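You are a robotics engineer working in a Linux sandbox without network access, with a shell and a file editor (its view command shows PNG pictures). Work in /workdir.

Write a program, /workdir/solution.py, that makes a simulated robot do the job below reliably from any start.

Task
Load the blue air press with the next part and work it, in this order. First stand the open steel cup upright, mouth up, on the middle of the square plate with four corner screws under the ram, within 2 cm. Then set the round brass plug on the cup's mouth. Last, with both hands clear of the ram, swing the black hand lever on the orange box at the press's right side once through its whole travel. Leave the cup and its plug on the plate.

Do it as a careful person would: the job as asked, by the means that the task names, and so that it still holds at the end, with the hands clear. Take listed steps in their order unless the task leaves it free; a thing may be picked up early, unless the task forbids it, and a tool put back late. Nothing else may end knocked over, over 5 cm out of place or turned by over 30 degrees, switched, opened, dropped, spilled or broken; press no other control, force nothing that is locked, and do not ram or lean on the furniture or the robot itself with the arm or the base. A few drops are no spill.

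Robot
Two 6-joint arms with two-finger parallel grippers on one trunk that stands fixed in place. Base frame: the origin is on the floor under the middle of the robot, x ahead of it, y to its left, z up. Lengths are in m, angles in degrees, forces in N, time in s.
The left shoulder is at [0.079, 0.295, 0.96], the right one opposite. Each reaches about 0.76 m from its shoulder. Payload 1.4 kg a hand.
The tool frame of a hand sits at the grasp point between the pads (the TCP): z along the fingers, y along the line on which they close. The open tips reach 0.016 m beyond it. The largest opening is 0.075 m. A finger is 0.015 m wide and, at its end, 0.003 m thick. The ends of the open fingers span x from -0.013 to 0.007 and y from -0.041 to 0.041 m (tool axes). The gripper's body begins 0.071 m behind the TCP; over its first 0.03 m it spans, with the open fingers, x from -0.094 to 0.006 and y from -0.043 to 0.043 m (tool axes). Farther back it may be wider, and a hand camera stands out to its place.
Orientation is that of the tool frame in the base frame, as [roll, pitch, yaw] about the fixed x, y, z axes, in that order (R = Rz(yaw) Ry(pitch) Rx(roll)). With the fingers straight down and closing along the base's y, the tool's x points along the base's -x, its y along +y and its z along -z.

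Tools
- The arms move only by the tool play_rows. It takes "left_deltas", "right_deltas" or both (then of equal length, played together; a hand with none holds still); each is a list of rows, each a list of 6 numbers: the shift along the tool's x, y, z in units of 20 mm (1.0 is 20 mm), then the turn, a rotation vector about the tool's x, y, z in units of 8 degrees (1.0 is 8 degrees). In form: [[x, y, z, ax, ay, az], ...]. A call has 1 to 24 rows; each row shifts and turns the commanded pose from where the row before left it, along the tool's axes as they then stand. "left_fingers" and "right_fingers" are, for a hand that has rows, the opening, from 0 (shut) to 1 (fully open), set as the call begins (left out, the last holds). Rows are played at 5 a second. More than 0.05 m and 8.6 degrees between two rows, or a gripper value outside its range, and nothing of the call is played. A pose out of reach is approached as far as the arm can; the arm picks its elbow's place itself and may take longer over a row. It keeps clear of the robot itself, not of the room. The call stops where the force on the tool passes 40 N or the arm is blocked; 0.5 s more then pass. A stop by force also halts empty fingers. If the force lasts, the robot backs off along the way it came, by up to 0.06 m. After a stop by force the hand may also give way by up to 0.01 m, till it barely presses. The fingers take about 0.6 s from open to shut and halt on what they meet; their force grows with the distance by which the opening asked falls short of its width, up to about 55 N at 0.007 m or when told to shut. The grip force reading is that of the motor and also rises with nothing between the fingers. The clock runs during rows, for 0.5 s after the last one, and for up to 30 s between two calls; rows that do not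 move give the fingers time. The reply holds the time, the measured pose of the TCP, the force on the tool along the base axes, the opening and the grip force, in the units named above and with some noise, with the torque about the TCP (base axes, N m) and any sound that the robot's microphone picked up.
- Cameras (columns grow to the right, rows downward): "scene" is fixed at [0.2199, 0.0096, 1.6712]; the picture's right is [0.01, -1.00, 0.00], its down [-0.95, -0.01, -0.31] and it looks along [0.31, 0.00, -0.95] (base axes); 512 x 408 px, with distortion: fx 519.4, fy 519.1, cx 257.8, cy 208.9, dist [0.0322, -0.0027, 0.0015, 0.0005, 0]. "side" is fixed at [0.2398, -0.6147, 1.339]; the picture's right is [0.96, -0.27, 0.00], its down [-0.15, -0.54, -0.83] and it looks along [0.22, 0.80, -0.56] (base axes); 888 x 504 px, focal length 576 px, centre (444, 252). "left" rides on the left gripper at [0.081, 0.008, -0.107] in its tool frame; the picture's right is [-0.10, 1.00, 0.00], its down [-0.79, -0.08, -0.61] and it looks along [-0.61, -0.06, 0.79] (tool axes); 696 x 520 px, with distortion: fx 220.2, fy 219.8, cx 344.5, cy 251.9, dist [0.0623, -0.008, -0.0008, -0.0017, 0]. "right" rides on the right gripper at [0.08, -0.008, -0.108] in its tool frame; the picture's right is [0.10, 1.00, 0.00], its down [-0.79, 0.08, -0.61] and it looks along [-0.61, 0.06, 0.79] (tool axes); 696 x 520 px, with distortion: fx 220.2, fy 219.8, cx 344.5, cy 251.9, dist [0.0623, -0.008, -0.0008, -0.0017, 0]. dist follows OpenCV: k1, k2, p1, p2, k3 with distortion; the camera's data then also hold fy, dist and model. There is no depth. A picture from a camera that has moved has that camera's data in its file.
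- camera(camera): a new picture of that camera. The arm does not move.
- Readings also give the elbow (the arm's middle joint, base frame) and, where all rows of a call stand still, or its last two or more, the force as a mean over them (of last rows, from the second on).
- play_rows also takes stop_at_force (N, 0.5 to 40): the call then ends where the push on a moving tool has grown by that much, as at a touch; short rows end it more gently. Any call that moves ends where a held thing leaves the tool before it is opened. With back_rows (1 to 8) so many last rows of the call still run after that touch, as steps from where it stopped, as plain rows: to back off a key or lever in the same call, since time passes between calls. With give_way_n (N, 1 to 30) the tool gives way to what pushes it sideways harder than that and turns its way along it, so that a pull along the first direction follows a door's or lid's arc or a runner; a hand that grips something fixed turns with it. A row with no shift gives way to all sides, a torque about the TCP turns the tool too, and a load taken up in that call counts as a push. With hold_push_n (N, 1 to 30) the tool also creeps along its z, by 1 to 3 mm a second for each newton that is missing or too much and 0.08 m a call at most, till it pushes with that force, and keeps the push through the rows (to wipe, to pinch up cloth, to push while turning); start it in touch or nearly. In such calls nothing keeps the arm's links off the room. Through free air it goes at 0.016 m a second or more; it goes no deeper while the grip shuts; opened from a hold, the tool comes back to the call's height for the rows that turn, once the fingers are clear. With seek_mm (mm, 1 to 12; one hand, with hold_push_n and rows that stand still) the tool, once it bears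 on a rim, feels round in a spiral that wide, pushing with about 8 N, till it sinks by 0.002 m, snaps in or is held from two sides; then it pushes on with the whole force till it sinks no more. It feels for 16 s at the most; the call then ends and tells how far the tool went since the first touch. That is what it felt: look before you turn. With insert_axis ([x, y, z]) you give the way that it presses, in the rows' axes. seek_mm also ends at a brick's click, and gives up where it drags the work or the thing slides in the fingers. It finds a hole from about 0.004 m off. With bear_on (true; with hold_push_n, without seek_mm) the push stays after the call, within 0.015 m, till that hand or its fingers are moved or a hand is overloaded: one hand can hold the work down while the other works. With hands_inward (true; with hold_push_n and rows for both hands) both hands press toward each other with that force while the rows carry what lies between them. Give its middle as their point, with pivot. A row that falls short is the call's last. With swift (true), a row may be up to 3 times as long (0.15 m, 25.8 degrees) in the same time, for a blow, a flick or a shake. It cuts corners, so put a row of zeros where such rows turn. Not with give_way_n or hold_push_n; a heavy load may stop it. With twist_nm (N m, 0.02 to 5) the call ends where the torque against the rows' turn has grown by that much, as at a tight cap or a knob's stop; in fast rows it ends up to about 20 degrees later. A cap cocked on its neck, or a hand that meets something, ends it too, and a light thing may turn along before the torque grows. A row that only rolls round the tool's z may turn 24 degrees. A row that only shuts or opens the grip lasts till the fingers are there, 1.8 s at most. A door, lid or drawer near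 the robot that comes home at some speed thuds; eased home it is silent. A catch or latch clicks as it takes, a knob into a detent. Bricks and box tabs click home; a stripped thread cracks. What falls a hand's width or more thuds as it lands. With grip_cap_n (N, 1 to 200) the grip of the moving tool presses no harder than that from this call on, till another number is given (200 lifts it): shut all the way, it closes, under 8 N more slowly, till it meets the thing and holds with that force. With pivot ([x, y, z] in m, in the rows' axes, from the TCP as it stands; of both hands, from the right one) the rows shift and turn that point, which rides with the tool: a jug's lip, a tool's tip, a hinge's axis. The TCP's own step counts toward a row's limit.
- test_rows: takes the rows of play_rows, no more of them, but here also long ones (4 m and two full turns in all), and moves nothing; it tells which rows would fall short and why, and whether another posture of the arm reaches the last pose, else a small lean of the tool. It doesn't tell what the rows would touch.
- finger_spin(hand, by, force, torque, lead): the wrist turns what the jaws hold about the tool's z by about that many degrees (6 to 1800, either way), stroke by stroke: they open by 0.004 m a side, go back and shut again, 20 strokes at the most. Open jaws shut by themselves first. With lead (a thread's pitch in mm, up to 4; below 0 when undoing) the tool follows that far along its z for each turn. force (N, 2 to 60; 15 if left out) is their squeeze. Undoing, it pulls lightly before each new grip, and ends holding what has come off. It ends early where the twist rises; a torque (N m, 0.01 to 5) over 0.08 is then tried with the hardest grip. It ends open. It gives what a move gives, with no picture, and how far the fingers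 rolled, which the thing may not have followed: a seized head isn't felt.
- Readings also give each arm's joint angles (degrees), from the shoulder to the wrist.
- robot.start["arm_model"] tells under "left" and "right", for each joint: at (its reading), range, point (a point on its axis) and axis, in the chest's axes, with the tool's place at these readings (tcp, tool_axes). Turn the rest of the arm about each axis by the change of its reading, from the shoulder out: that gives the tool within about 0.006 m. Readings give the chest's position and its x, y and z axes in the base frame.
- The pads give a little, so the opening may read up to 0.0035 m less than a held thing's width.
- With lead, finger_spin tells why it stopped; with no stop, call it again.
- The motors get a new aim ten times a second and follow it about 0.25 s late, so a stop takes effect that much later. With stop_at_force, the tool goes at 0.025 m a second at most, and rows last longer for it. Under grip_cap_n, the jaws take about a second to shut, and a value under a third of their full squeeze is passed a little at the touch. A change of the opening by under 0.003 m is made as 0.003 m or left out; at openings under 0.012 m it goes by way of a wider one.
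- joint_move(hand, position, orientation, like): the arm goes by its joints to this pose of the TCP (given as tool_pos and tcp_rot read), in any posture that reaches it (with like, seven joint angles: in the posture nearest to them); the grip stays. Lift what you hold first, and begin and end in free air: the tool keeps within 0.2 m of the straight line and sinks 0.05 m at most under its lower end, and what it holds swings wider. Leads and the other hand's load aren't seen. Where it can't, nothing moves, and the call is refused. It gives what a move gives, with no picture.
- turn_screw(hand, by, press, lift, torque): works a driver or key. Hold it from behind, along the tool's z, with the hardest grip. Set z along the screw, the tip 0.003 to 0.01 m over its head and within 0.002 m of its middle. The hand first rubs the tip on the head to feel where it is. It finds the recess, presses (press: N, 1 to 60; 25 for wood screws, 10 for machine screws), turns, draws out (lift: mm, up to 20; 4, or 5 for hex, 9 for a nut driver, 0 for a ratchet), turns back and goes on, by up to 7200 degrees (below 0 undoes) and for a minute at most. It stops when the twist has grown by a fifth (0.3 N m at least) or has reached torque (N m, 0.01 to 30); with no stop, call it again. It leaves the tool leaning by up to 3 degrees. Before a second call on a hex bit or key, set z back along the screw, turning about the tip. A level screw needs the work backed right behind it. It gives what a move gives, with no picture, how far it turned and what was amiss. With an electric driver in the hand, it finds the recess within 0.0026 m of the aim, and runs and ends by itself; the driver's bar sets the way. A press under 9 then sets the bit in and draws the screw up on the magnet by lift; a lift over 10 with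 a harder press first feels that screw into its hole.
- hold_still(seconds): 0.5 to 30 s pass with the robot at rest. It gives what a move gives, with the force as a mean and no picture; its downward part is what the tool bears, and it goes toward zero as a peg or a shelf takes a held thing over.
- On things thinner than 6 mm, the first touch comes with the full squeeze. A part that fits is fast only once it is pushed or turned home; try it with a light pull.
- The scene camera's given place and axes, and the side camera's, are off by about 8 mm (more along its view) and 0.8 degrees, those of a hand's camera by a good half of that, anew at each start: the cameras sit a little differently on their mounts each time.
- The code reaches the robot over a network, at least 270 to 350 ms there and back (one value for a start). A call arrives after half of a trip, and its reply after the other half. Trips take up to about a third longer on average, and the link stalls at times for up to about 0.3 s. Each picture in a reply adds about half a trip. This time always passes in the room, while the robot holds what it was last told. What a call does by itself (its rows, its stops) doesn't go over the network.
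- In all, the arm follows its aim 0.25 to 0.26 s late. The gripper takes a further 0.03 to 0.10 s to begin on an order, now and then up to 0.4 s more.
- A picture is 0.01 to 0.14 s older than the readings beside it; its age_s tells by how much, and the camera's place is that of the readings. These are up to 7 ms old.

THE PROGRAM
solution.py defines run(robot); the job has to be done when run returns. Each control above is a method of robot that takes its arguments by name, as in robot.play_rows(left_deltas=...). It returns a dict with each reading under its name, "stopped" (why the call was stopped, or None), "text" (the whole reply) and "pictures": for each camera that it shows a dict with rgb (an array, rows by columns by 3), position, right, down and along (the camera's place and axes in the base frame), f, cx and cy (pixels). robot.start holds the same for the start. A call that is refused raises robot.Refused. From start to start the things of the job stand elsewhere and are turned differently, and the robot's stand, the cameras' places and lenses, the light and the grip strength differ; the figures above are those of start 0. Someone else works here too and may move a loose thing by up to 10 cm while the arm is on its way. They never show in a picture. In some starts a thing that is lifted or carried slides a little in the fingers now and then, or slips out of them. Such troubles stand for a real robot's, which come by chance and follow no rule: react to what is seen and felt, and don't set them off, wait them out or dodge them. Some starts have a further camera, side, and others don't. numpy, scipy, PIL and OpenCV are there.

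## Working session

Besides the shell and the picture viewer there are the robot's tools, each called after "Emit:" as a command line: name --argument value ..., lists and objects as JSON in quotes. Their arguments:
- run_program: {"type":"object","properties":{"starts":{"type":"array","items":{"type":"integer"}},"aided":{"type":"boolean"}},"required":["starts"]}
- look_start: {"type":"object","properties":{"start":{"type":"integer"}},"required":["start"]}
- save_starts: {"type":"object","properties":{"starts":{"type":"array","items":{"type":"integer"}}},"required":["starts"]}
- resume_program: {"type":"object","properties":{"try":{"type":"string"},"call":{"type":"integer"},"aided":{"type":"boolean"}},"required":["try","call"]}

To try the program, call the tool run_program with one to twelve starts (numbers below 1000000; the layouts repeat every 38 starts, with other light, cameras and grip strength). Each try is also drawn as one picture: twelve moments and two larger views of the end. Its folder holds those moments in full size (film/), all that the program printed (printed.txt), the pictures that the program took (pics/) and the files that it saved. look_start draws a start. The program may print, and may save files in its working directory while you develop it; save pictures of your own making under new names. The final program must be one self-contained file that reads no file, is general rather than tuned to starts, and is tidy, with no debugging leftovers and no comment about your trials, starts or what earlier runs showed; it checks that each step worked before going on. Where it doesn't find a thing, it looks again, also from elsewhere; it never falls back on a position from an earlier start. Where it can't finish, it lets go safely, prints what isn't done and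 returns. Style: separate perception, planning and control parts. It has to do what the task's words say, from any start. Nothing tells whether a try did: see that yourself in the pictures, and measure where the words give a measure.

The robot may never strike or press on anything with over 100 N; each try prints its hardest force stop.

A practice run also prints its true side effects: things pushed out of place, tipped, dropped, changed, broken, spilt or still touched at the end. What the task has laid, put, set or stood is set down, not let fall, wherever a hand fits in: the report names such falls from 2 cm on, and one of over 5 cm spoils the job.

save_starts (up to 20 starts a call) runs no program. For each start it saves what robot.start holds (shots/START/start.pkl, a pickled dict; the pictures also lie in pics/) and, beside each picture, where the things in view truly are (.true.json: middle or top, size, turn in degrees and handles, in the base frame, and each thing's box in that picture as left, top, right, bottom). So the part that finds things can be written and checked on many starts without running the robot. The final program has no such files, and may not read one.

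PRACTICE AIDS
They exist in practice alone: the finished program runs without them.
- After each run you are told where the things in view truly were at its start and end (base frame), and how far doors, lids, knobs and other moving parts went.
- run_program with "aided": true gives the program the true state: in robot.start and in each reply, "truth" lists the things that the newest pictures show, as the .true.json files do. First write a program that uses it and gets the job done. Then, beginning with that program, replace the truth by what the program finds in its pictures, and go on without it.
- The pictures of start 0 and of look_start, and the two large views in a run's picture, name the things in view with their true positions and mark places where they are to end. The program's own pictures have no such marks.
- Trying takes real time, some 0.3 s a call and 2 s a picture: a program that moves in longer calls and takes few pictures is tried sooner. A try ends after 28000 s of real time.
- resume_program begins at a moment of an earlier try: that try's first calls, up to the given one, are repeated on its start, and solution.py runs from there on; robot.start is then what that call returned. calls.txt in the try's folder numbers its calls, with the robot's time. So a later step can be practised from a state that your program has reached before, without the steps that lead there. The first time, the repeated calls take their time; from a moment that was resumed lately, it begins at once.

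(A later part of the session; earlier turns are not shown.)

```bash
cd /workdir && ls && cat mk.sh && wc -l p*.py && cat p0_head.py p1_fit.py
```

```text
ba.py
base_x.py
body.py
core.py
crop.py
dev.py
dv.py
final.py
g2.py
gba.py
grip.json
kin.py
lst.py
mk.sh
mont.py
p0_head.py
p1_fit.py
p2_see.py
p3_parts.py
p4_plan.py
p5_hand.py
p6_job.py
p9_dev.py
pics
pm.py
press.json
rp.py
runs
shots
show.py
sol.py
solution.py
st.py
start0
t1.py
t2.py
t3.py
t4.py
t5.py
v
x_base.py
xs.py
xs2.py
cat p0_head.py p1_fit.py p2_see.py p3_parts.py p4_plan.py p5_hand.py p6_job.py > body.py
cat body.py p9_dev.py > sol.py
grep -v '  # dev$' body.py > final.py
  119 p0_head.py
  187 p1_fit.py
  112 p2_see.py
  104 p3_parts.py
   96 p4_plan.py
  112 p5_hand.py
  109 p6_job.py
   51 p9_dev.py
   42 pm.py
  932 total
"""Loads the air press with the steel cup and the brass plug, then swings its hand lever.

Perception fits wire models of the gripper, the press and the parts to the edges in the pictures.
Planning chooses hand poses in the press's own frame, whose origin is on the floor under the middle of the
plate, with x into the press, y to its left and z up. Control drives the soft arms to those poses and
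checks each step by sight and touch. Lengths are in metres, angles in degrees unless they are rotation vectors.
"""
import copy

import cv2
import numpy as np
from scipy.optimize import least_squares
from scipy.spatial.transform import Rotation

# ---------------------------------------------------------------------------------------------------------------
# Shapes
# ---------------------------------------------------------------------------------------------------------------
UP = np.array([0.0, 0.0, 1.0])
TABLE_Z, PLATE_Z = 0.78, 0.795

# The press as boxes: x, y and z range, whether it is painted blue, whether its edges are fitted.
PRESS = {
    "ledge": ((-0.170, -0.081), (-0.210, 0.250), (0.758, TABLE_Z), True, True),
    "table": ((-0.081, 0.600), (-0.210, 0.240), (0.742, TABLE_Z), False, True),
    "plate": ((-0.085, 0.1095), (-0.1097, 0.1097), (TABLE_Z, PLATE_Z), False, True),
    "left column": ((0.141, 0.600), (0.206, 0.230), (TABLE_Z, 1.300), True, True),
    "right column": ((0.141, 0.600), (-0.199, -0.175), (TABLE_Z, 1.300), True, True),
    "valve box": ((-0.057, 0.039), (-0.260, -0.200), (0.634, 0.723), False, True),
    "cabinet": ((-0.130, 0.600), (-0.195, 0.220), (0.100, 0.755), True, False),
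    "head": ((-0.110, 0.600), (-0.230, 0.270), (1.300, 1.420), True, False),
    "back wall": ((0.360, 0.600), (-0.175, 0.206), (TABLE_Z, 1.300), False, False),
}
BOXES = np.array([part[:3] for part in PRESS.values()])
PAINTED = np.array([part[3] for part in PRESS.values()] + [False])
PLATE = np.array(PRESS["plate"][:2])
SCREWS = [(i * 0.0703, j * 0.0952, 0.7968) for i in (-1, 1) for j in (-1, 1)]
SCREW_RADIUS = 0.007

# How surfaces differ from their surroundings, as weights on the logarithms of red, green and blue.
PLAIN, BLUE, BRASS, BRIGHT = np.zeros(3), np.array([-1.0, 0, 1]), np.array([0.7, 0, -0.7]), np.full(3, 0.25)

# Half sections of the round things: radius and height of each corner in mm, and the face that begins there.
CUP_SECTION = [(0, 0, "wall"), (35, 0, "wall"), (35, 57, "rim"), (32, 60, "rim"), (29, 60, "rim"),
               (26, 57, "bore"), (26, 10, "bore"), (0, 10, "wall")]
PLUG_SECTION = [(0, 0, "side"), (25, 0, "side"), (25, 8, "side"), (31, 8, "side"), (31, 20.5, "side"),
                (29.5, 22, "top"), (0, 22, "top")]
LEVER_SECTION = [(0, 15, "rod"), (5, 15, "rod"), (5, 92, "grip"), (10, 92, "grip"), (13, 95, "grip"),
                 (13, 144, "grip"), (8, 149, "grip"), (0, 149, "grip")]
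FACES = {"wall": PLAIN, "rim": BRIGHT, "bore": -BRIGHT, "side": BRASS, "top": 0.6 * BRASS, "rod": PLAIN, "grip": PLAIN}
SPIGOT = 0.008

LEVER_PIVOT = np.array([-0.010, -0.275, 0.690])
LEVER_LENGTH, LEVER_TRAVEL = 0.120, 25.0

# Edges of the open left gripper in its tool frame, in mm. The right one is its mirror image.
FULL_GAP = 0.075
FINGER_EDGES = (
    [[(6.5, -40.0, 14.0), (9.1, -42.7, -15.6), (8.9, -54.3, -42.1), (11.0, -59.5, -63.0)],
     [(11.1, -58.0, -63.7), (11.1, -39.6, -63.6), (-8.7, -39.4, -63.8)],
     [(8.4, -58.0, -63.8), (-34.8, -58.3, -63.6)],
     [(4.5, -37.3, 15.5), (-5.5, -36.3, 11.6), (-41.6, -37.1, -35.0)]],
    [[(6.5, 39.5, 14.5), (10.0, 42.5, -16.4), (9.2, 57.7, -51.2), (9.2, 57.9, -68.2)],
     [(11.4, 30.0, -70.4), (11.4, 55.3, -70.4)],
     [(7.1, 58.9, -70.2), (-30.9, 59.3, -69.9)],
     [(3.2, 36.7, 16.8), (-11.5, 36.9, 10.1), (-35.0, 37.1, -27.5)]])
FINGER_TIP = np.array([(6.5, 0, 14.5), (4.0, 0, 16.0)]) / 1000
BODY_EDGES = [
    [(11.0, -20.3, -81.0), (11.0, 21.3, -81.0)],
    [(4.6, -33.7, -73.3), (5.1, -33.4, -80.8)], [(4.5, -32.5, -81.0), (4.5, -24.4, -81.0)],
    [(3.9, 40.6, -73.9), (3.8, 40.0, -81.0)], [(4.4, 24.3, -81.0), (4.3, 39.0, -80.9)],
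    [(-21.5, -22.0, -86.0), (-14.8, -15.7, -86.0), (-10.5, -6.9, -86.0), (-9.7, 3.2, -86.0),
     (-13.0, 13.3, -86.0), (-19.8, 21.2, -85.9), (-28.2, 25.7, -85.9)]]
BODY_BULK = [[(x, y, z) for x in (11, -60) for y in (-36, 42) for z in (-64, -86)],
             [(x, y, z) for x in (-12, -40) for y in (-26, 32) for z in (-86, -150)]]


def unit(v):
    return v / (np.linalg.norm(v, axis=-1, keepdims=True) + 1e-12)


def turn(rotation_vector):
    return Rotation.from_rotvec(rotation_vector).as_matrix()


def rotation_vector(matrix):
    return Rotation.from_matrix(matrix).as_rotvec()




class Pose:
    """A frame: its origin, and its axes as the columns of R."""

    def __init__(self, position=(0, 0, 0), R=np.eye(3)):
        self.position, self.R = np.array(position, float), R

    def __matmul__(self, other):
        return Pose(self.carry(other.position), self.R @ other.R)

    def carry(self, points):
        return points @ self.R.T + self.position

    def inverse(self):
        return Pose(-self.position @ self.R, self.R.T)

    def shifted(self, shift):
        return Pose(self.position + shift, self.R)

    def toward(self, other, part):
        swing = rotation_vector(other.R @ self.R.T)
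        return Pose(self.position + part * (other.position - self.position), turn(part * swing) @ self.R)

    def distance(self, other):
        """The length and the angle between the two."""
        return np.linalg.norm(other.position - self.position), np.degrees(np.linalg.norm(rotation_vector(other.R @ self.R.T)))

    def lean(self):
        """The angle between its z axis and the vertical."""
        return np.degrees(np.arccos(np.clip(self.R[2, 2], -1, 1)))


# ---------------------------------------------------------------------------------------------------------------
# Perception: pictures and edge fitting
# ---------------------------------------------------------------------------------------------------------------
class View:
    """A picture with its lens and the camera's pose (axes: right, down, along) in some frame."""

    def __init__(self, picture):
        self.rgb = np.asarray(picture["rgb"], np.float32)
        self.log = np.log(cv2.GaussianBlur(self.rgb, (0, 0), 0.7) + 12)
        self.hidden = np.zeros(self.rgb.shape[:2], np.uint8)
        self.focal = np.array([picture["f"], picture.get("fy", picture["f"])])
        self.centre = np.array([picture["cx"], picture["cy"]])
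        self.distortion = np.array(picture.get("dist", np.zeros(5)), float)
        axes = Rotation.from_matrix([picture["right"], picture["down"], picture["along"]]).as_matrix().T
        self.camera = Pose(picture["position"], axes)

    def at(self, camera):
        view = copy.copy(self)
        view.camera = camera
        return view

    def in_frame(self, frame):
        return self.at(frame.inverse() @ self.camera)

    def nudged(self, step, pivot):
        """With the camera shifted by step[:3] and turned by step[3:], both in the frame pivot."""
        return self.at(pivot @ Pose(step[:3], turn(step[3:])) @ pivot.inverse() @ self.camera)

    def local(self, points):
        return (points - self.camera.position) @ self.camera.R

    def pixels(self, local):
        flat = local[..., :2] / np.maximum(local[..., 2:], 1e-4)
        x, y = np.clip(flat[..., 0], -3, 3), np.clip(flat[..., 1], -3, 3)
        k1, k2, p1, p2, k3 = self.distortion
        r2 = np.minimum(x * x + y * y, 5.0)
        radial = 1 + r2 * (k1 + r2 * (k2 + r2 * k3))
        skew = np.stack([2 * p1 * x * y + p2 * (r2 + 2 * x * x), 2 * p2 * x * y + p1 * (r2 + 2 * y * y)], -1)
        return (flat * radial[..., None] + skew) * self.focal + self.centre

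    def project(self, points):
        return self.pixels(self.local(points))

    def normals(self, points, tangents):
        along = unit(self.project(points + 1e-4 * tangents) - self.project(points))
        return np.stack([-along[..., 1], along[..., 0]], -1)

    def across(self, points, tangents):
        """The shifts that move these edge points by about a pixel along their normals."""
        rays = points - self.camera.position
        return unit(np.cross(rays, tangents)) * np.linalg.norm(rays, axis=1, keepdims=True) / self.focal[0]

    def shows(self, uv):
        """Whether these pixels are in the picture and not covered."""
        size = np.array(self.hidden.shape[::-1])
        at = np.clip(uv, 0, size - 1).astype(int)
        return ((uv > 3) & (uv < size - 4)).all(-1) & (self.hidden[at[..., 1], at[..., 0]] == 0)

    def covered_by(self, bodies, margin=2):
        """The same view, with the convex hulls of these point sets marked as covered."""
        view = copy.copy(self)
        view.hidden = self.hidden.copy()
        for points in bodies:
            points = points[self.local(points)[:, 2] > 0.01]
            if len(points) > 2:
                hull = cv2.convexHull(np.clip(self.project(points), -2000, 3000).round().astype(np.int32))
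                cv2.fillConvexPoly(view.hidden, hull, 1)
                cv2.polylines(view.hidden, [hull], True, 1, 2 * margin + 1)
        return view


class Outline:
    """Points on a model's edges. tints tells how the colour changes along each point's normal (zero: any way)."""

    def __init__(self, points, tangents, tints=None):
        self.points, self.tangents = points, tangents
        self.tints = np.zeros((len(points), 3)) if tints is None else tints

    @staticmethod
    def along(polylines, step):
        starts, spans = (np.concatenate(parts) for parts in zip(*[(line[:-1], np.diff(line, axis=0)) for line in polylines]))
        counts = np.maximum(1, np.round(np.linalg.norm(spans, axis=1) / step)).astype(int)
        tangents = np.repeat(spans / counts[:, None], counts, axis=0)
        places = np.arange(counts.sum()) - np.repeat(np.cumsum(counts) - counts, counts) + 0.5
        return Outline(np.repeat(starts, counts, axis=0) + places[:, None] * tangents, tangents)

    def pick(self, keep):
        return Outline(self.points[keep], self.tangents[keep], self.tints[keep])

    def seen_in(self, view, spacing):
        """The points that the view shows, about spacing pixels apart (the tangents give their old spacing)."""
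        uv = view.project(self.points)
        lengths = np.linalg.norm(view.project(self.points + self.tangents) - uv, axis=1)
        shown = view.shows(uv) & (view.local(self.points)[:, 2] > 0.03)
        marks = np.floor(np.cumsum(np.minimum(lengths, spacing) * shown) / spacing)
        return Outline(self.points, unit(self.tangents), self.tints).pick(np.diff(marks, prepend=0) > 0)


def sample(image, uv):
    """The image's values at these (fractional) pixels."""
    flat = np.clip(uv.reshape(-1, 2), -10, 5000).astype(np.float32)
    count = len(flat)
    flat = np.concatenate([flat, np.zeros((1024 - count % 1024, 2), np.float32)]).reshape(-1, 1024, 2)
    values = cv2.remap(image, flat, None, cv2.INTER_LINEAR, borderMode=cv2.BORDER_REPLICATE)
    return values.reshape((-1,) + image.shape[2:])[:count].reshape(uv.shape[:-1] + image.shape[2:])


def contrast(view, uv, normals, tints, reach):
    """How much of an edge lies within reach pixels of uv: 0 to 1, below 0 where its colours are the wrong way round."""
    step = sample(view.log, uv + reach * normals) - sample(view.log, uv - reach * normals)
    tinted = np.clip((step * tints).sum(-1) / 0.35, -0.5, 1)
    plain = 0.5 * np.minimum(np.abs(step).mean(-1) / 0.3, 1)
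    return np.where(tints.any(-1), tinted, plain) * view.shows(uv)


def match(view, outline, reach):
    """The nearest strong edge across each point of the outline: its pixel, its normal and a weight."""
    uv = view.project(outline.points)
    normals = view.normals(outline.points, outline.tangents)
    along = normals[:, ::-1] * [1, -1]
    offsets = np.arange(-reach - 2, reach + 2.01, 0.5)
    grid = uv[:, None] + offsets[None, :, None] * normals[:, None]
    profile = np.mean([sample(view.rgb, grid + k * along[:, None]) for k in (-1.5, -0.5, 0.5, 1.5)], axis=0)
    slope = (profile[:, 6:-2] + profile[:, 5:-3] - profile[:, 3:-5] - profile[:, 2:-6]) / 2
    strength = np.linalg.norm(slope, axis=2) / (profile.mean(axis=(1, 2))[:, None] + 25)
    tinge = (np.log(profile + 12) * outline.tints[:, None]).sum(2)
    gate = np.where(outline.tints.any(1)[:, None], np.clip((tinge[:, 8:] - tinge[:, :-8]) / 0.15, 0, 1), 1)
    offsets = offsets[4:-4]
    peak = np.zeros(strength.shape, bool)
    peak[:, 1:-1] = (strength[:, 1:-1] >= strength[:, :-2]) & (strength[:, 1:-1] > strength[:, 2:])
    merit = peak * gate * np.sqrt(strength) * np.exp(-0.5 * (offsets / reach) ** 2)
    best, rows = np.clip(merit.argmax(1), 1, len(offsets) - 2), np.arange(len(uv))
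    before, here, after = (strength[rows, best + k] for k in (-1, 0, 1))
    shift = offsets[best] + 0.5 * np.clip(0.5 * (before - after) / (before - 2 * here + after - 1e-9), -1, 1)
    weight = np.clip((here * gate[rows, best] - 0.05) / 0.15, 0, 1) * peak[rows, best]
    return uv + shift[:, None] * normals, normals, weight


def stepped_pixels(view, pivot, points, steps):
    """The points' pixels in the view nudged by each of these steps."""
    moved = (pivot.inverse().carry(points) - steps[:, None, :3]) @ turn(steps[:, 3:])
    return view.pixels((view.camera.inverse() @ pivot).carry(moved))


def search_step(view, outline_of, pivot, spread, reaches, seed, tries=500):
    """Coarse fit of the camera's pose: rounds of random steps, each drawn around the best of the round before."""
    random = np.random.default_rng(seed)
    mean, scatter = np.zeros(6), np.eye(6)
    for reach in reaches:
        current = view.nudged(mean * spread, pivot)
        outline = outline_of(current)
        if len(outline.points) < 10:
            break
        normals = current.normals(outline.points, outline.tangents)
        draws = random.multivariate_normal(mean, scatter, tries)
        uv = stepped_pixels(view, pivot, outline.points, draws * spread)
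        scores = contrast(view, uv, normals, outline.tints, reach).mean(1) - 0.002 * (draws ** 2).sum(1)
        best = draws[np.argsort(-scores)[:tries // 25]]
        mean, scatter = best[:len(best) // 3].mean(0), 0.3 * scatter + np.cov(best.T)
    return mean * spread


def refine_step(view, outline_of, pivot, prior, reaches, step):
    """Fine fit of the camera's pose from step on, by robust least squares, held near view's by the deviations prior.

    Gives the nudged view and the share of the outline that lies on edges."""
    stiffness, share = 4 / np.square(prior), 0.0
    for reach in reaches:
        current = view.nudged(step, pivot)
        outline = outline_of(current)
        if len(outline.points) < 10:
            return current, 0.0
        places, normals, weight = match(current, outline, reach)
        for _ in range(4):
            probes = step + 1e-5 * np.eye(7, 6, -1)
            misses = ((stepped_pixels(view, pivot, outline.points, probes) - places) * normals).sum(2)
            miss, slopes = misses[0], (misses[1:] - misses[0]) / 1e-5
            pulls = slopes * weight / (1 + (miss / max(0.7 * reach, 1.0)) ** 2) ** 2
            step = step - np.linalg.solve(pulls @ slopes.T + np.diag(stiffness), pulls @ miss + stiffness * step)
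        share = float(np.mean(weight * np.exp(-0.5 * miss ** 2)))
    return view.nudged(step, pivot), share


def best_fit(fits):
    return max(fits, key=lambda fit: fit[1])
```

```bash
cd /workdir && cat p2_see.py p3_parts.py p4_plan.py
```

```text
# ---------------------------------------------------------------------------------------------------------------
# Perception: the gripper and the press
# ---------------------------------------------------------------------------------------------------------------
def gripper_parts(side, gap):
    """The edges of the two fingers and of the body, and the body's bulk, in the tool frame."""
    scale = np.array([1, 1 if side == "left" else -1, 1]) / 1000
    travel = np.array([0, 1000 * (FULL_GAP - gap) / 2, 0])
    fingers = [[(np.array(line) + way * travel) * scale for line in lines] for way, lines in zip((1, -1), FINGER_EDGES)]
    return fingers, [np.array(line) * scale for line in BODY_EDGES], [np.array(body) * scale for body in BODY_BULK]


def fit_mount(view, side, gap):
    """Where the hand's camera truly sits, from the gripper in its picture (view is in the tool frame)."""
    fingers, body, _ = gripper_parts(side, gap)
    edges = Outline.along(fingers[0] + fingers[1] + body, 0.001)

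    def outline_of(current):
        return edges.seen_in(current, 5)

    spread, prior = np.array([4, 4, 4, 3, 3, 4]) / 1000, np.array([6, 6, 16, 10, 10, 10]) / 1000
    fits = []
    for start in np.outer(np.arange(-0.021, 0.025, 0.007), np.eye(6)[2]):
        step = start + search_step(view.nudged(start, view.camera), outline_of, view.camera, spread, (6, 4, 3, 2), 0)
        fits.append(refine_step(view, outline_of, view.camera, prior, (4, 2, 2), step))
    return best_fit(fits)


def without_gripper(view, side, gap):
    """The view (in the tool frame) with the gripper marked as covering what lies behind it."""
    fingers, _, bulk = gripper_parts(side, gap)
    return view.covered_by([np.concatenate(lines) for lines in fingers] + bulk, margin=1)


def ring(radius, count):
    angles = np.linspace(0, 2 * np.pi, count + 1)
    return radius * np.stack([np.cos(angles), np.sin(angles), 0 * angles], 1)


def press_edges():
    lines = [np.array(screw) + ring(SCREW_RADIUS, 12) for screw in SCREWS]
    for *ranges, _, fitted in PRESS.values():
        corners = np.stack(np.meshgrid(*ranges, indexing="ij"), -1)
        if fitted:
            lines += [line for axis in range(3) for line in np.moveaxis(corners, axis, 2).reshape(4, 2, 3)]
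    edges = Outline.along(lines, 0.003)
    return edges.pick((edges.points[:, 0] < 0.3) & (edges.points[:, 2] < 1.15))


PRESS_EDGES = press_edges()


def cast(origin, targets):
    """The press's box that each ray from origin through a target meets first (-1: none), and where (1: the target)."""
    rays = targets - origin
    rays = np.where(np.abs(rays) < 1e-9, 1e-9, rays)
    t = (BOXES - origin[:, None]) / rays[:, None, :, None]
    near, far = t.min(3).max(2), t.max(3).min(2)
    near = np.where((near < far) & (near > 0), near, np.inf)
    return np.where(np.isfinite(near.min(1)), near.argmin(1), -1), near.min(1)


def clear_of_press(eye, points, slack):
    """Whether these points can be seen from eye, if they may lie slack deep in the press."""
    return cast(eye, points)[1] > 1 - slack / np.linalg.norm(points - eye, axis=1)


def press_outline(view, spacing=5):
    """The press's edges that this view shows, tinted toward the side on which the blue paint lies."""
    eye = view.camera.position
    outline = PRESS_EDGES.seen_in(view, spacing)
    outline = outline.pick(clear_of_press(eye, outline.points, 0.001))
    across = view.across(outline.points, outline.tangents)
    ahead, behind = (PAINTED[cast(eye, outline.points + way * across)[0]] for way in (1, -1))
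    return Outline(outline.points, outline.tangents, np.outer(ahead * 1.0 - behind, BLUE))


def fit_press(view, shift, swing, rounds):
    """The camera's true pose in the press's frame, where view's is off by about shift (m) and swing (degrees)."""
    spread = np.array([shift] * 3 + [np.radians(swing)] * 3)
    reaches = np.geomspace(np.clip(view.focal[0] * (spread[3] + shift / 0.4), 4, 14), 2, 6)
    steps = [search_step(view, lambda v: press_outline(v, 9), view.camera, spread, reaches, seed) for seed in range(rounds)]
    return best_fit(refine_step(view, press_outline, view.camera, 2 * spread, (6, 4, 3, 2, 2), step)
                    for step in [np.zeros(6)] + steps)


def level_grid(xs, ys):
    return np.stack(np.meshgrid(xs, ys, 0), -1).reshape(-1, 3)


def locate_press(view):
    """The press's frame in the base frame from a fixed camera, and the share of its edges found."""
    shifts = level_grid(np.arange(-0.05, 0.051, 0.01), np.arange(-0.05, 0.051, 0.01))
    found = []
    for yaw in np.radians(np.arange(-20, 21, 4)):
        for centre in level_grid(np.arange(0.5, 0.71, 0.1), np.arange(-0.15, 0.26, 0.1)):
            frame = Pose(centre, turn(yaw * UP))
            seen = view.in_frame(frame)
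            outline = press_outline(seen, 8)
            outline = outline.pick(outline.tints.any(1))
            normals = seen.normals(outline.points, outline.tangents)
            scores = contrast(seen, seen.project(outline.points + shifts[:, None]), normals, outline.tints, 5)
            scores = scores.sum(1) / (len(normals) + 20)
            found.append((frame @ Pose(shifts[scores.argmax()]), scores.max()))
    found.sort(key=lambda entry: -entry[1])
    seen, share = best_fit(fit_press(view.in_frame(frame), 0.008, 1.0, 1) for frame, _ in found[:4])
    tipped = view.camera @ seen.camera.inverse()
    yaw = np.arctan2(tipped.R[1, 0] - tipped.R[0, 1], tipped.R[0, 0] + tipped.R[1, 1])
    ray = tipped.carry(PLATE_Z * UP) - view.camera.position
    middle = view.camera.position + ray * (PLATE_Z - view.camera.position[2]) / ray[2]
    return Pose(middle * [1, 1, 0], turn(yaw * UP)), share


# ---------------------------------------------------------------------------------------------------------------
# Perception: the cup, the plug and the lever
# ---------------------------------------------------------------------------------------------------------------
class Solid:
    """A round thing. Its frame has the origin in the middle of its foot and z along its axis."""

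    CELL = 0.00025

    def __init__(self, name, section):
        self.name = name
        self.corners = np.array([corner[:2] for corner in section]) / 1000
        self.radius, self.height = self.corners.max(0)
        self.faces = np.zeros((int(self.height / self.CELL) + 3, int(self.radius / self.CELL) + 3), np.uint8)
        self.tints = np.array([PLAIN] + list(FACES.values()))
        cells = (np.stack(np.indices(self.faces.shape)[::-1], -1) - [0, 1] + 0.5) * self.CELL
        starts, spans = self.corners[:-1], np.diff(self.corners, axis=0)
        offsets = cells[:, :, None] - starts
        offsets -= np.clip((offsets * spans).sum(-1) / (spans ** 2).sum(-1), 0, 1)[..., None] * spans
        nearest = np.linalg.norm(offsets, axis=-1).argmin(-1)
        cv2.fillPoly(self.faces, [np.round((self.corners / self.CELL + [-0.5, 0.5]) * 16).astype(np.int32)], 1, shift=4)
        self.faces *= np.array([1 + list(FACES).index(corner[2]) for corner in section], np.uint8)[nearest]
        self.rings = [ring(r, 48) + z * UP for r, z in self.corners if r > 0]
        self.walls = [(a[0], a[1], b[1]) for a, b in zip(self.corners, self.corners[1:]) if a[0] == b[0] and a[1] < b[1]]
        self.hull = np.concatenate(self.rings)

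    def cast(self, eye, targets):
        """The face that each ray from eye through a target meets first (0: none), and how far behind the target."""
        depths = np.arange(-0.1, 0.1, 0.0007)
        path = targets[:, None] + depths[:, None] * unit(targets - eye)[:, None]
        rows = np.clip(path[..., 2] / self.CELL + 1, 0, self.faces.shape[0] - 1).astype(int)
        columns = np.minimum(np.hypot(path[..., 0], path[..., 1]) / self.CELL, self.faces.shape[1] - 1).astype(int)
        met = self.faces[rows, columns]
        first = (met > 0).argmax(1)
        return met[np.arange(len(met)), first], np.where(met.any(1), depths[first], np.inf)

    def outline(self, view, spacing=3):
        """The edges between its faces and round its picture, for a view in its own frame."""
        eye = view.camera.position
        lines = list(self.rings)
        for radius, low, high in self.walls:
            grazing = np.arccos(min(1.0, radius / (np.hypot(*eye[:2]) + 1e-9)))
            for angle in np.arctan2(eye[1], eye[0]) + np.array([-grazing, grazing]):
                lines.append(np.array([(radius * np.cos(angle), radius * np.sin(angle), z) for z in (low, high)]))
        edges = Outline.along(lines, 0.001).seen_in(view, spacing)
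        across = 0.0005 * unit(view.across(edges.points, edges.tangents))
        (ahead, far), (behind, near) = (self.cast(eye, edges.points + way * across) for way in (1, -1))
        shown = (ahead != behind) & (np.maximum(far, near) > -0.002) & (np.minimum(far, near) > -0.009)
        return Outline(edges.points, edges.tangents, self.tints[ahead] - self.tints[behind]).pick(shown)


CUP, PLUG, LEVER = Solid("cup", CUP_SECTION), Solid("plug", PLUG_SECTION), Solid("lever", LEVER_SECTION)


def part_outline(solid, pose, view, spacing=3):
    """The solid's outline (view is in its frame) without what the press hides when it has this pose."""
    outline = solid.outline(view, spacing)
    return outline.pick(clear_of_press(pose.carry(view.camera.position), pose.carry(outline.points), 0.012))


def fit_part(view, solid, pose, shift, swing, rounds=2):
    """The solid's pose near this one, which is off by about shift (m) along and swing (degrees) about its axes."""
    own, pivot = view.in_frame(pose), Pose(solid.height * UP / 2)
    spread = np.r_[shift, np.radians(swing), 1e-4]

    def outline_of(current):
        return part_outline(solid, view.camera @ current.camera.inverse(), current)

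    steps = [search_step(own, outline_of, pivot, spread, (3, 2, 1.5), seed, tries=400) for seed in range(rounds)]
    seen, share = best_fit(refine_step(own, outline_of, pivot, 2 * spread, (3, 2, 2), step) for step in [np.zeros(6)] + steps)
    return view.camera @ seen.camera.inverse(), share


def fit_standing(view, solid, pose):
    return fit_part(view, solid, Pose(pose.position), (0.004, 0.004, 0.0015), (0.5, 0.5))


def ground_under(points, radius):
    """The height at which a thing with this radius stands at these places."""
    return np.where(plate_distance(points) < radius, PLATE_Z, TABLE_Z)


def plate_distance(points):
    return np.linalg.norm(points[..., :2] - np.clip(points[..., :2], PLATE[:, 0], PLATE[:, 1]), axis=-1)


def search_table(view, solid):
    """The best fit of the solid standing anywhere on the press's ledge, table or plate."""
    shifts = level_grid(np.arange(-0.024, 0.025, 0.003), np.arange(-0.024, 0.025, 0.003))
    found = []
    for centre in level_grid(np.arange(-0.15, 0.16, 0.05), np.arange(-0.175, 0.23, 0.05)):
        distances = plate_distance(centre + shifts)
        for height, allowed in ((TABLE_Z, distances > 0.02), (PLATE_Z, distances < 0.005)):
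            pose = Pose(centre + height * UP)
            own = view.in_frame(pose)
            outline = part_outline(solid, pose, own, 4) if allowed.any() else None
            if outline is not None and len(outline.points) >= 10:
                uv = own.project(outline.points + shifts[allowed, None])
                scores = contrast(own, uv, own.normals(outline.points, outline.tangents), outline.tints, 1.5)
                scores = scores.sum(1) / (len(outline.points) + 10)
                found.append((pose.shifted(shifts[allowed][scores.argmax()]), scores.max()))
    found.sort(key=lambda entry: -entry[1])
    return best_fit([(None, 0.0)] + [fit_standing(view, solid, pose) for pose, _ in found[:3]])


# ---------------------------------------------------------------------------------------------------------------
# Planning
# ---------------------------------------------------------------------------------------------------------------
GOAL = np.array([0.002, 0.0, PLATE_Z])
TILTS = np.arange(35.0, 61.0)
CUP_WEIGHT, PLUG_WEIGHT = 9.3, 4.5
CUP_GRIP_HEIGHT = 0.040
PLUG_GRIP_TILT = 47.0
CARRY_HEIGHT = PLATE_Z + 0.022
FINGER_ROOM = 0.047


def pitched(degrees):
    return turn([0, np.radians(degrees), 0])


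def pointing(tilt):
    """The tool's axes with the fingers leaning forward from straight down by tilt."""
    return pitched(180 - tilt)


def tip_depth(tilt):
    """How far the fingers reach below the TCP."""
    return float(np.max(-Pose(R=pointing(tilt)).carry(FINGER_TIP)[:, 2]))


class ArmModel:
    """What an arm can reach and how it gives under a load, from the robot's model of it (base frame)."""

    STIFFNESS = (80.0, 80.0, 10.5)  # shoulder, elbow and wrist, N m per radian

    def __init__(self, start, side):
        model = start["arm_model"][side]
        chest = Pose(start["chest position"], np.array(start["chest axes"]).T)
        self.hub, shoulder, _, elbow, wrist = chest.carry(np.array(model["point"][:5]))
        self.hub[2] = shoulder[2]
        self.offset, self.upper, self.fore = np.linalg.norm([shoulder - self.hub, elbow - shoulder, wrist - elbow], axis=1)
        self.wrist = (chest @ Pose(model["tcp"], np.array(model["tool_axes"]).T)).inverse().carry(wrist)

    def joints(self, tool):
        """Where the shoulder, the elbow and the wrist are, and the axis about which all three lift the hand."""
        wrist = tool.carry(self.wrist)
        out = unit((wrist - self.hub) * [1, 1, 0])
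        shoulder, axis = self.hub + self.offset * out, np.cross(out, UP)
        span = np.linalg.norm(wrist - shoulder)
        rise = np.arccos(min(1.0, (self.upper ** 2 + span ** 2 - self.fore ** 2) / (2 * self.upper * span)))
        return (shoulder, shoulder + self.upper * turn(rise * axis) @ unit(wrist - shoulder), wrist), axis

    def allows(self, tool):
        (shoulder, _, wrist), _ = self.joints(tool)
        return np.linalg.norm(wrist - shoulder) < 0.978 * (self.upper + self.fore)

    def command_for(self, tool, load):
        """The pose to command so that the tool rests at this one with load (N) hanging from it."""
        joints, axis = self.joints(tool)
        command = tool
        for joint, stiffness in reversed(list(zip(joints, self.STIFFNESS))):
            torque = load * np.cross(tool.position - joint, UP) @ axis
            command = Pose(joint, turn(torque / stiffness * axis)) @ Pose(-joint) @ command
        return command


def cup_grip(hand, cup):
    """The grip across the cup, tilted so that the arm can also stand it upright on the plate."""
    grips = [Pose(CUP_GRIP_HEIGHT * UP, pointing(tilt)) for tilt in TILTS]
    above = hand.facing(GOAL + 0.025 * UP)
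    return hand.facing(cup.position) @ next((grip for grip in grips if hand.reaches(above @ grip)), grips[-1])


def plug_grip(hand, plug, tip_height):
    """The grip across the plug's head, with the finger tips this high above its foot."""
    grips = [Pose((-0.002, 0, tip_height + tip_depth(tilt)), pointing(tilt)) for tilt in TILTS if tilt <= PLUG_GRIP_TILT]
    above = hand.facing(GOAL + (CUP.height + 0.012) * UP)
    return hand.facing(plug.position) @ next((grip for grip in grips if hand.reaches(above @ grip)), grips[-1])


def carrying(hand, held, place):
    """The tool's pose that has the held thing's foot at place, as upright as the arm's reach allows."""
    poses = [hand.facing(place) @ Pose(R=pitched(-lean)) @ held.inverse() for lean in range(16)]
    return next((pose for pose in poses if hand.reaches(pose)), poses[-1])


def backed_off(pose, back, up):
    """The tool's pose drawn back level from where the fingers point, and raised."""
    return pose.shifted(up * UP - back * unit(np.cross(pose.R[:, 1], UP)))


def lever_pose(angle):
    """The lever's frame; the angle is below level."""
    return Pose(LEVER_PIVOT, pitched(-90 - angle))


def lever_grip(angle):
    return Pose(lever_pose(angle).carry(LEVER_LENGTH * UP), pointing(30))
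```

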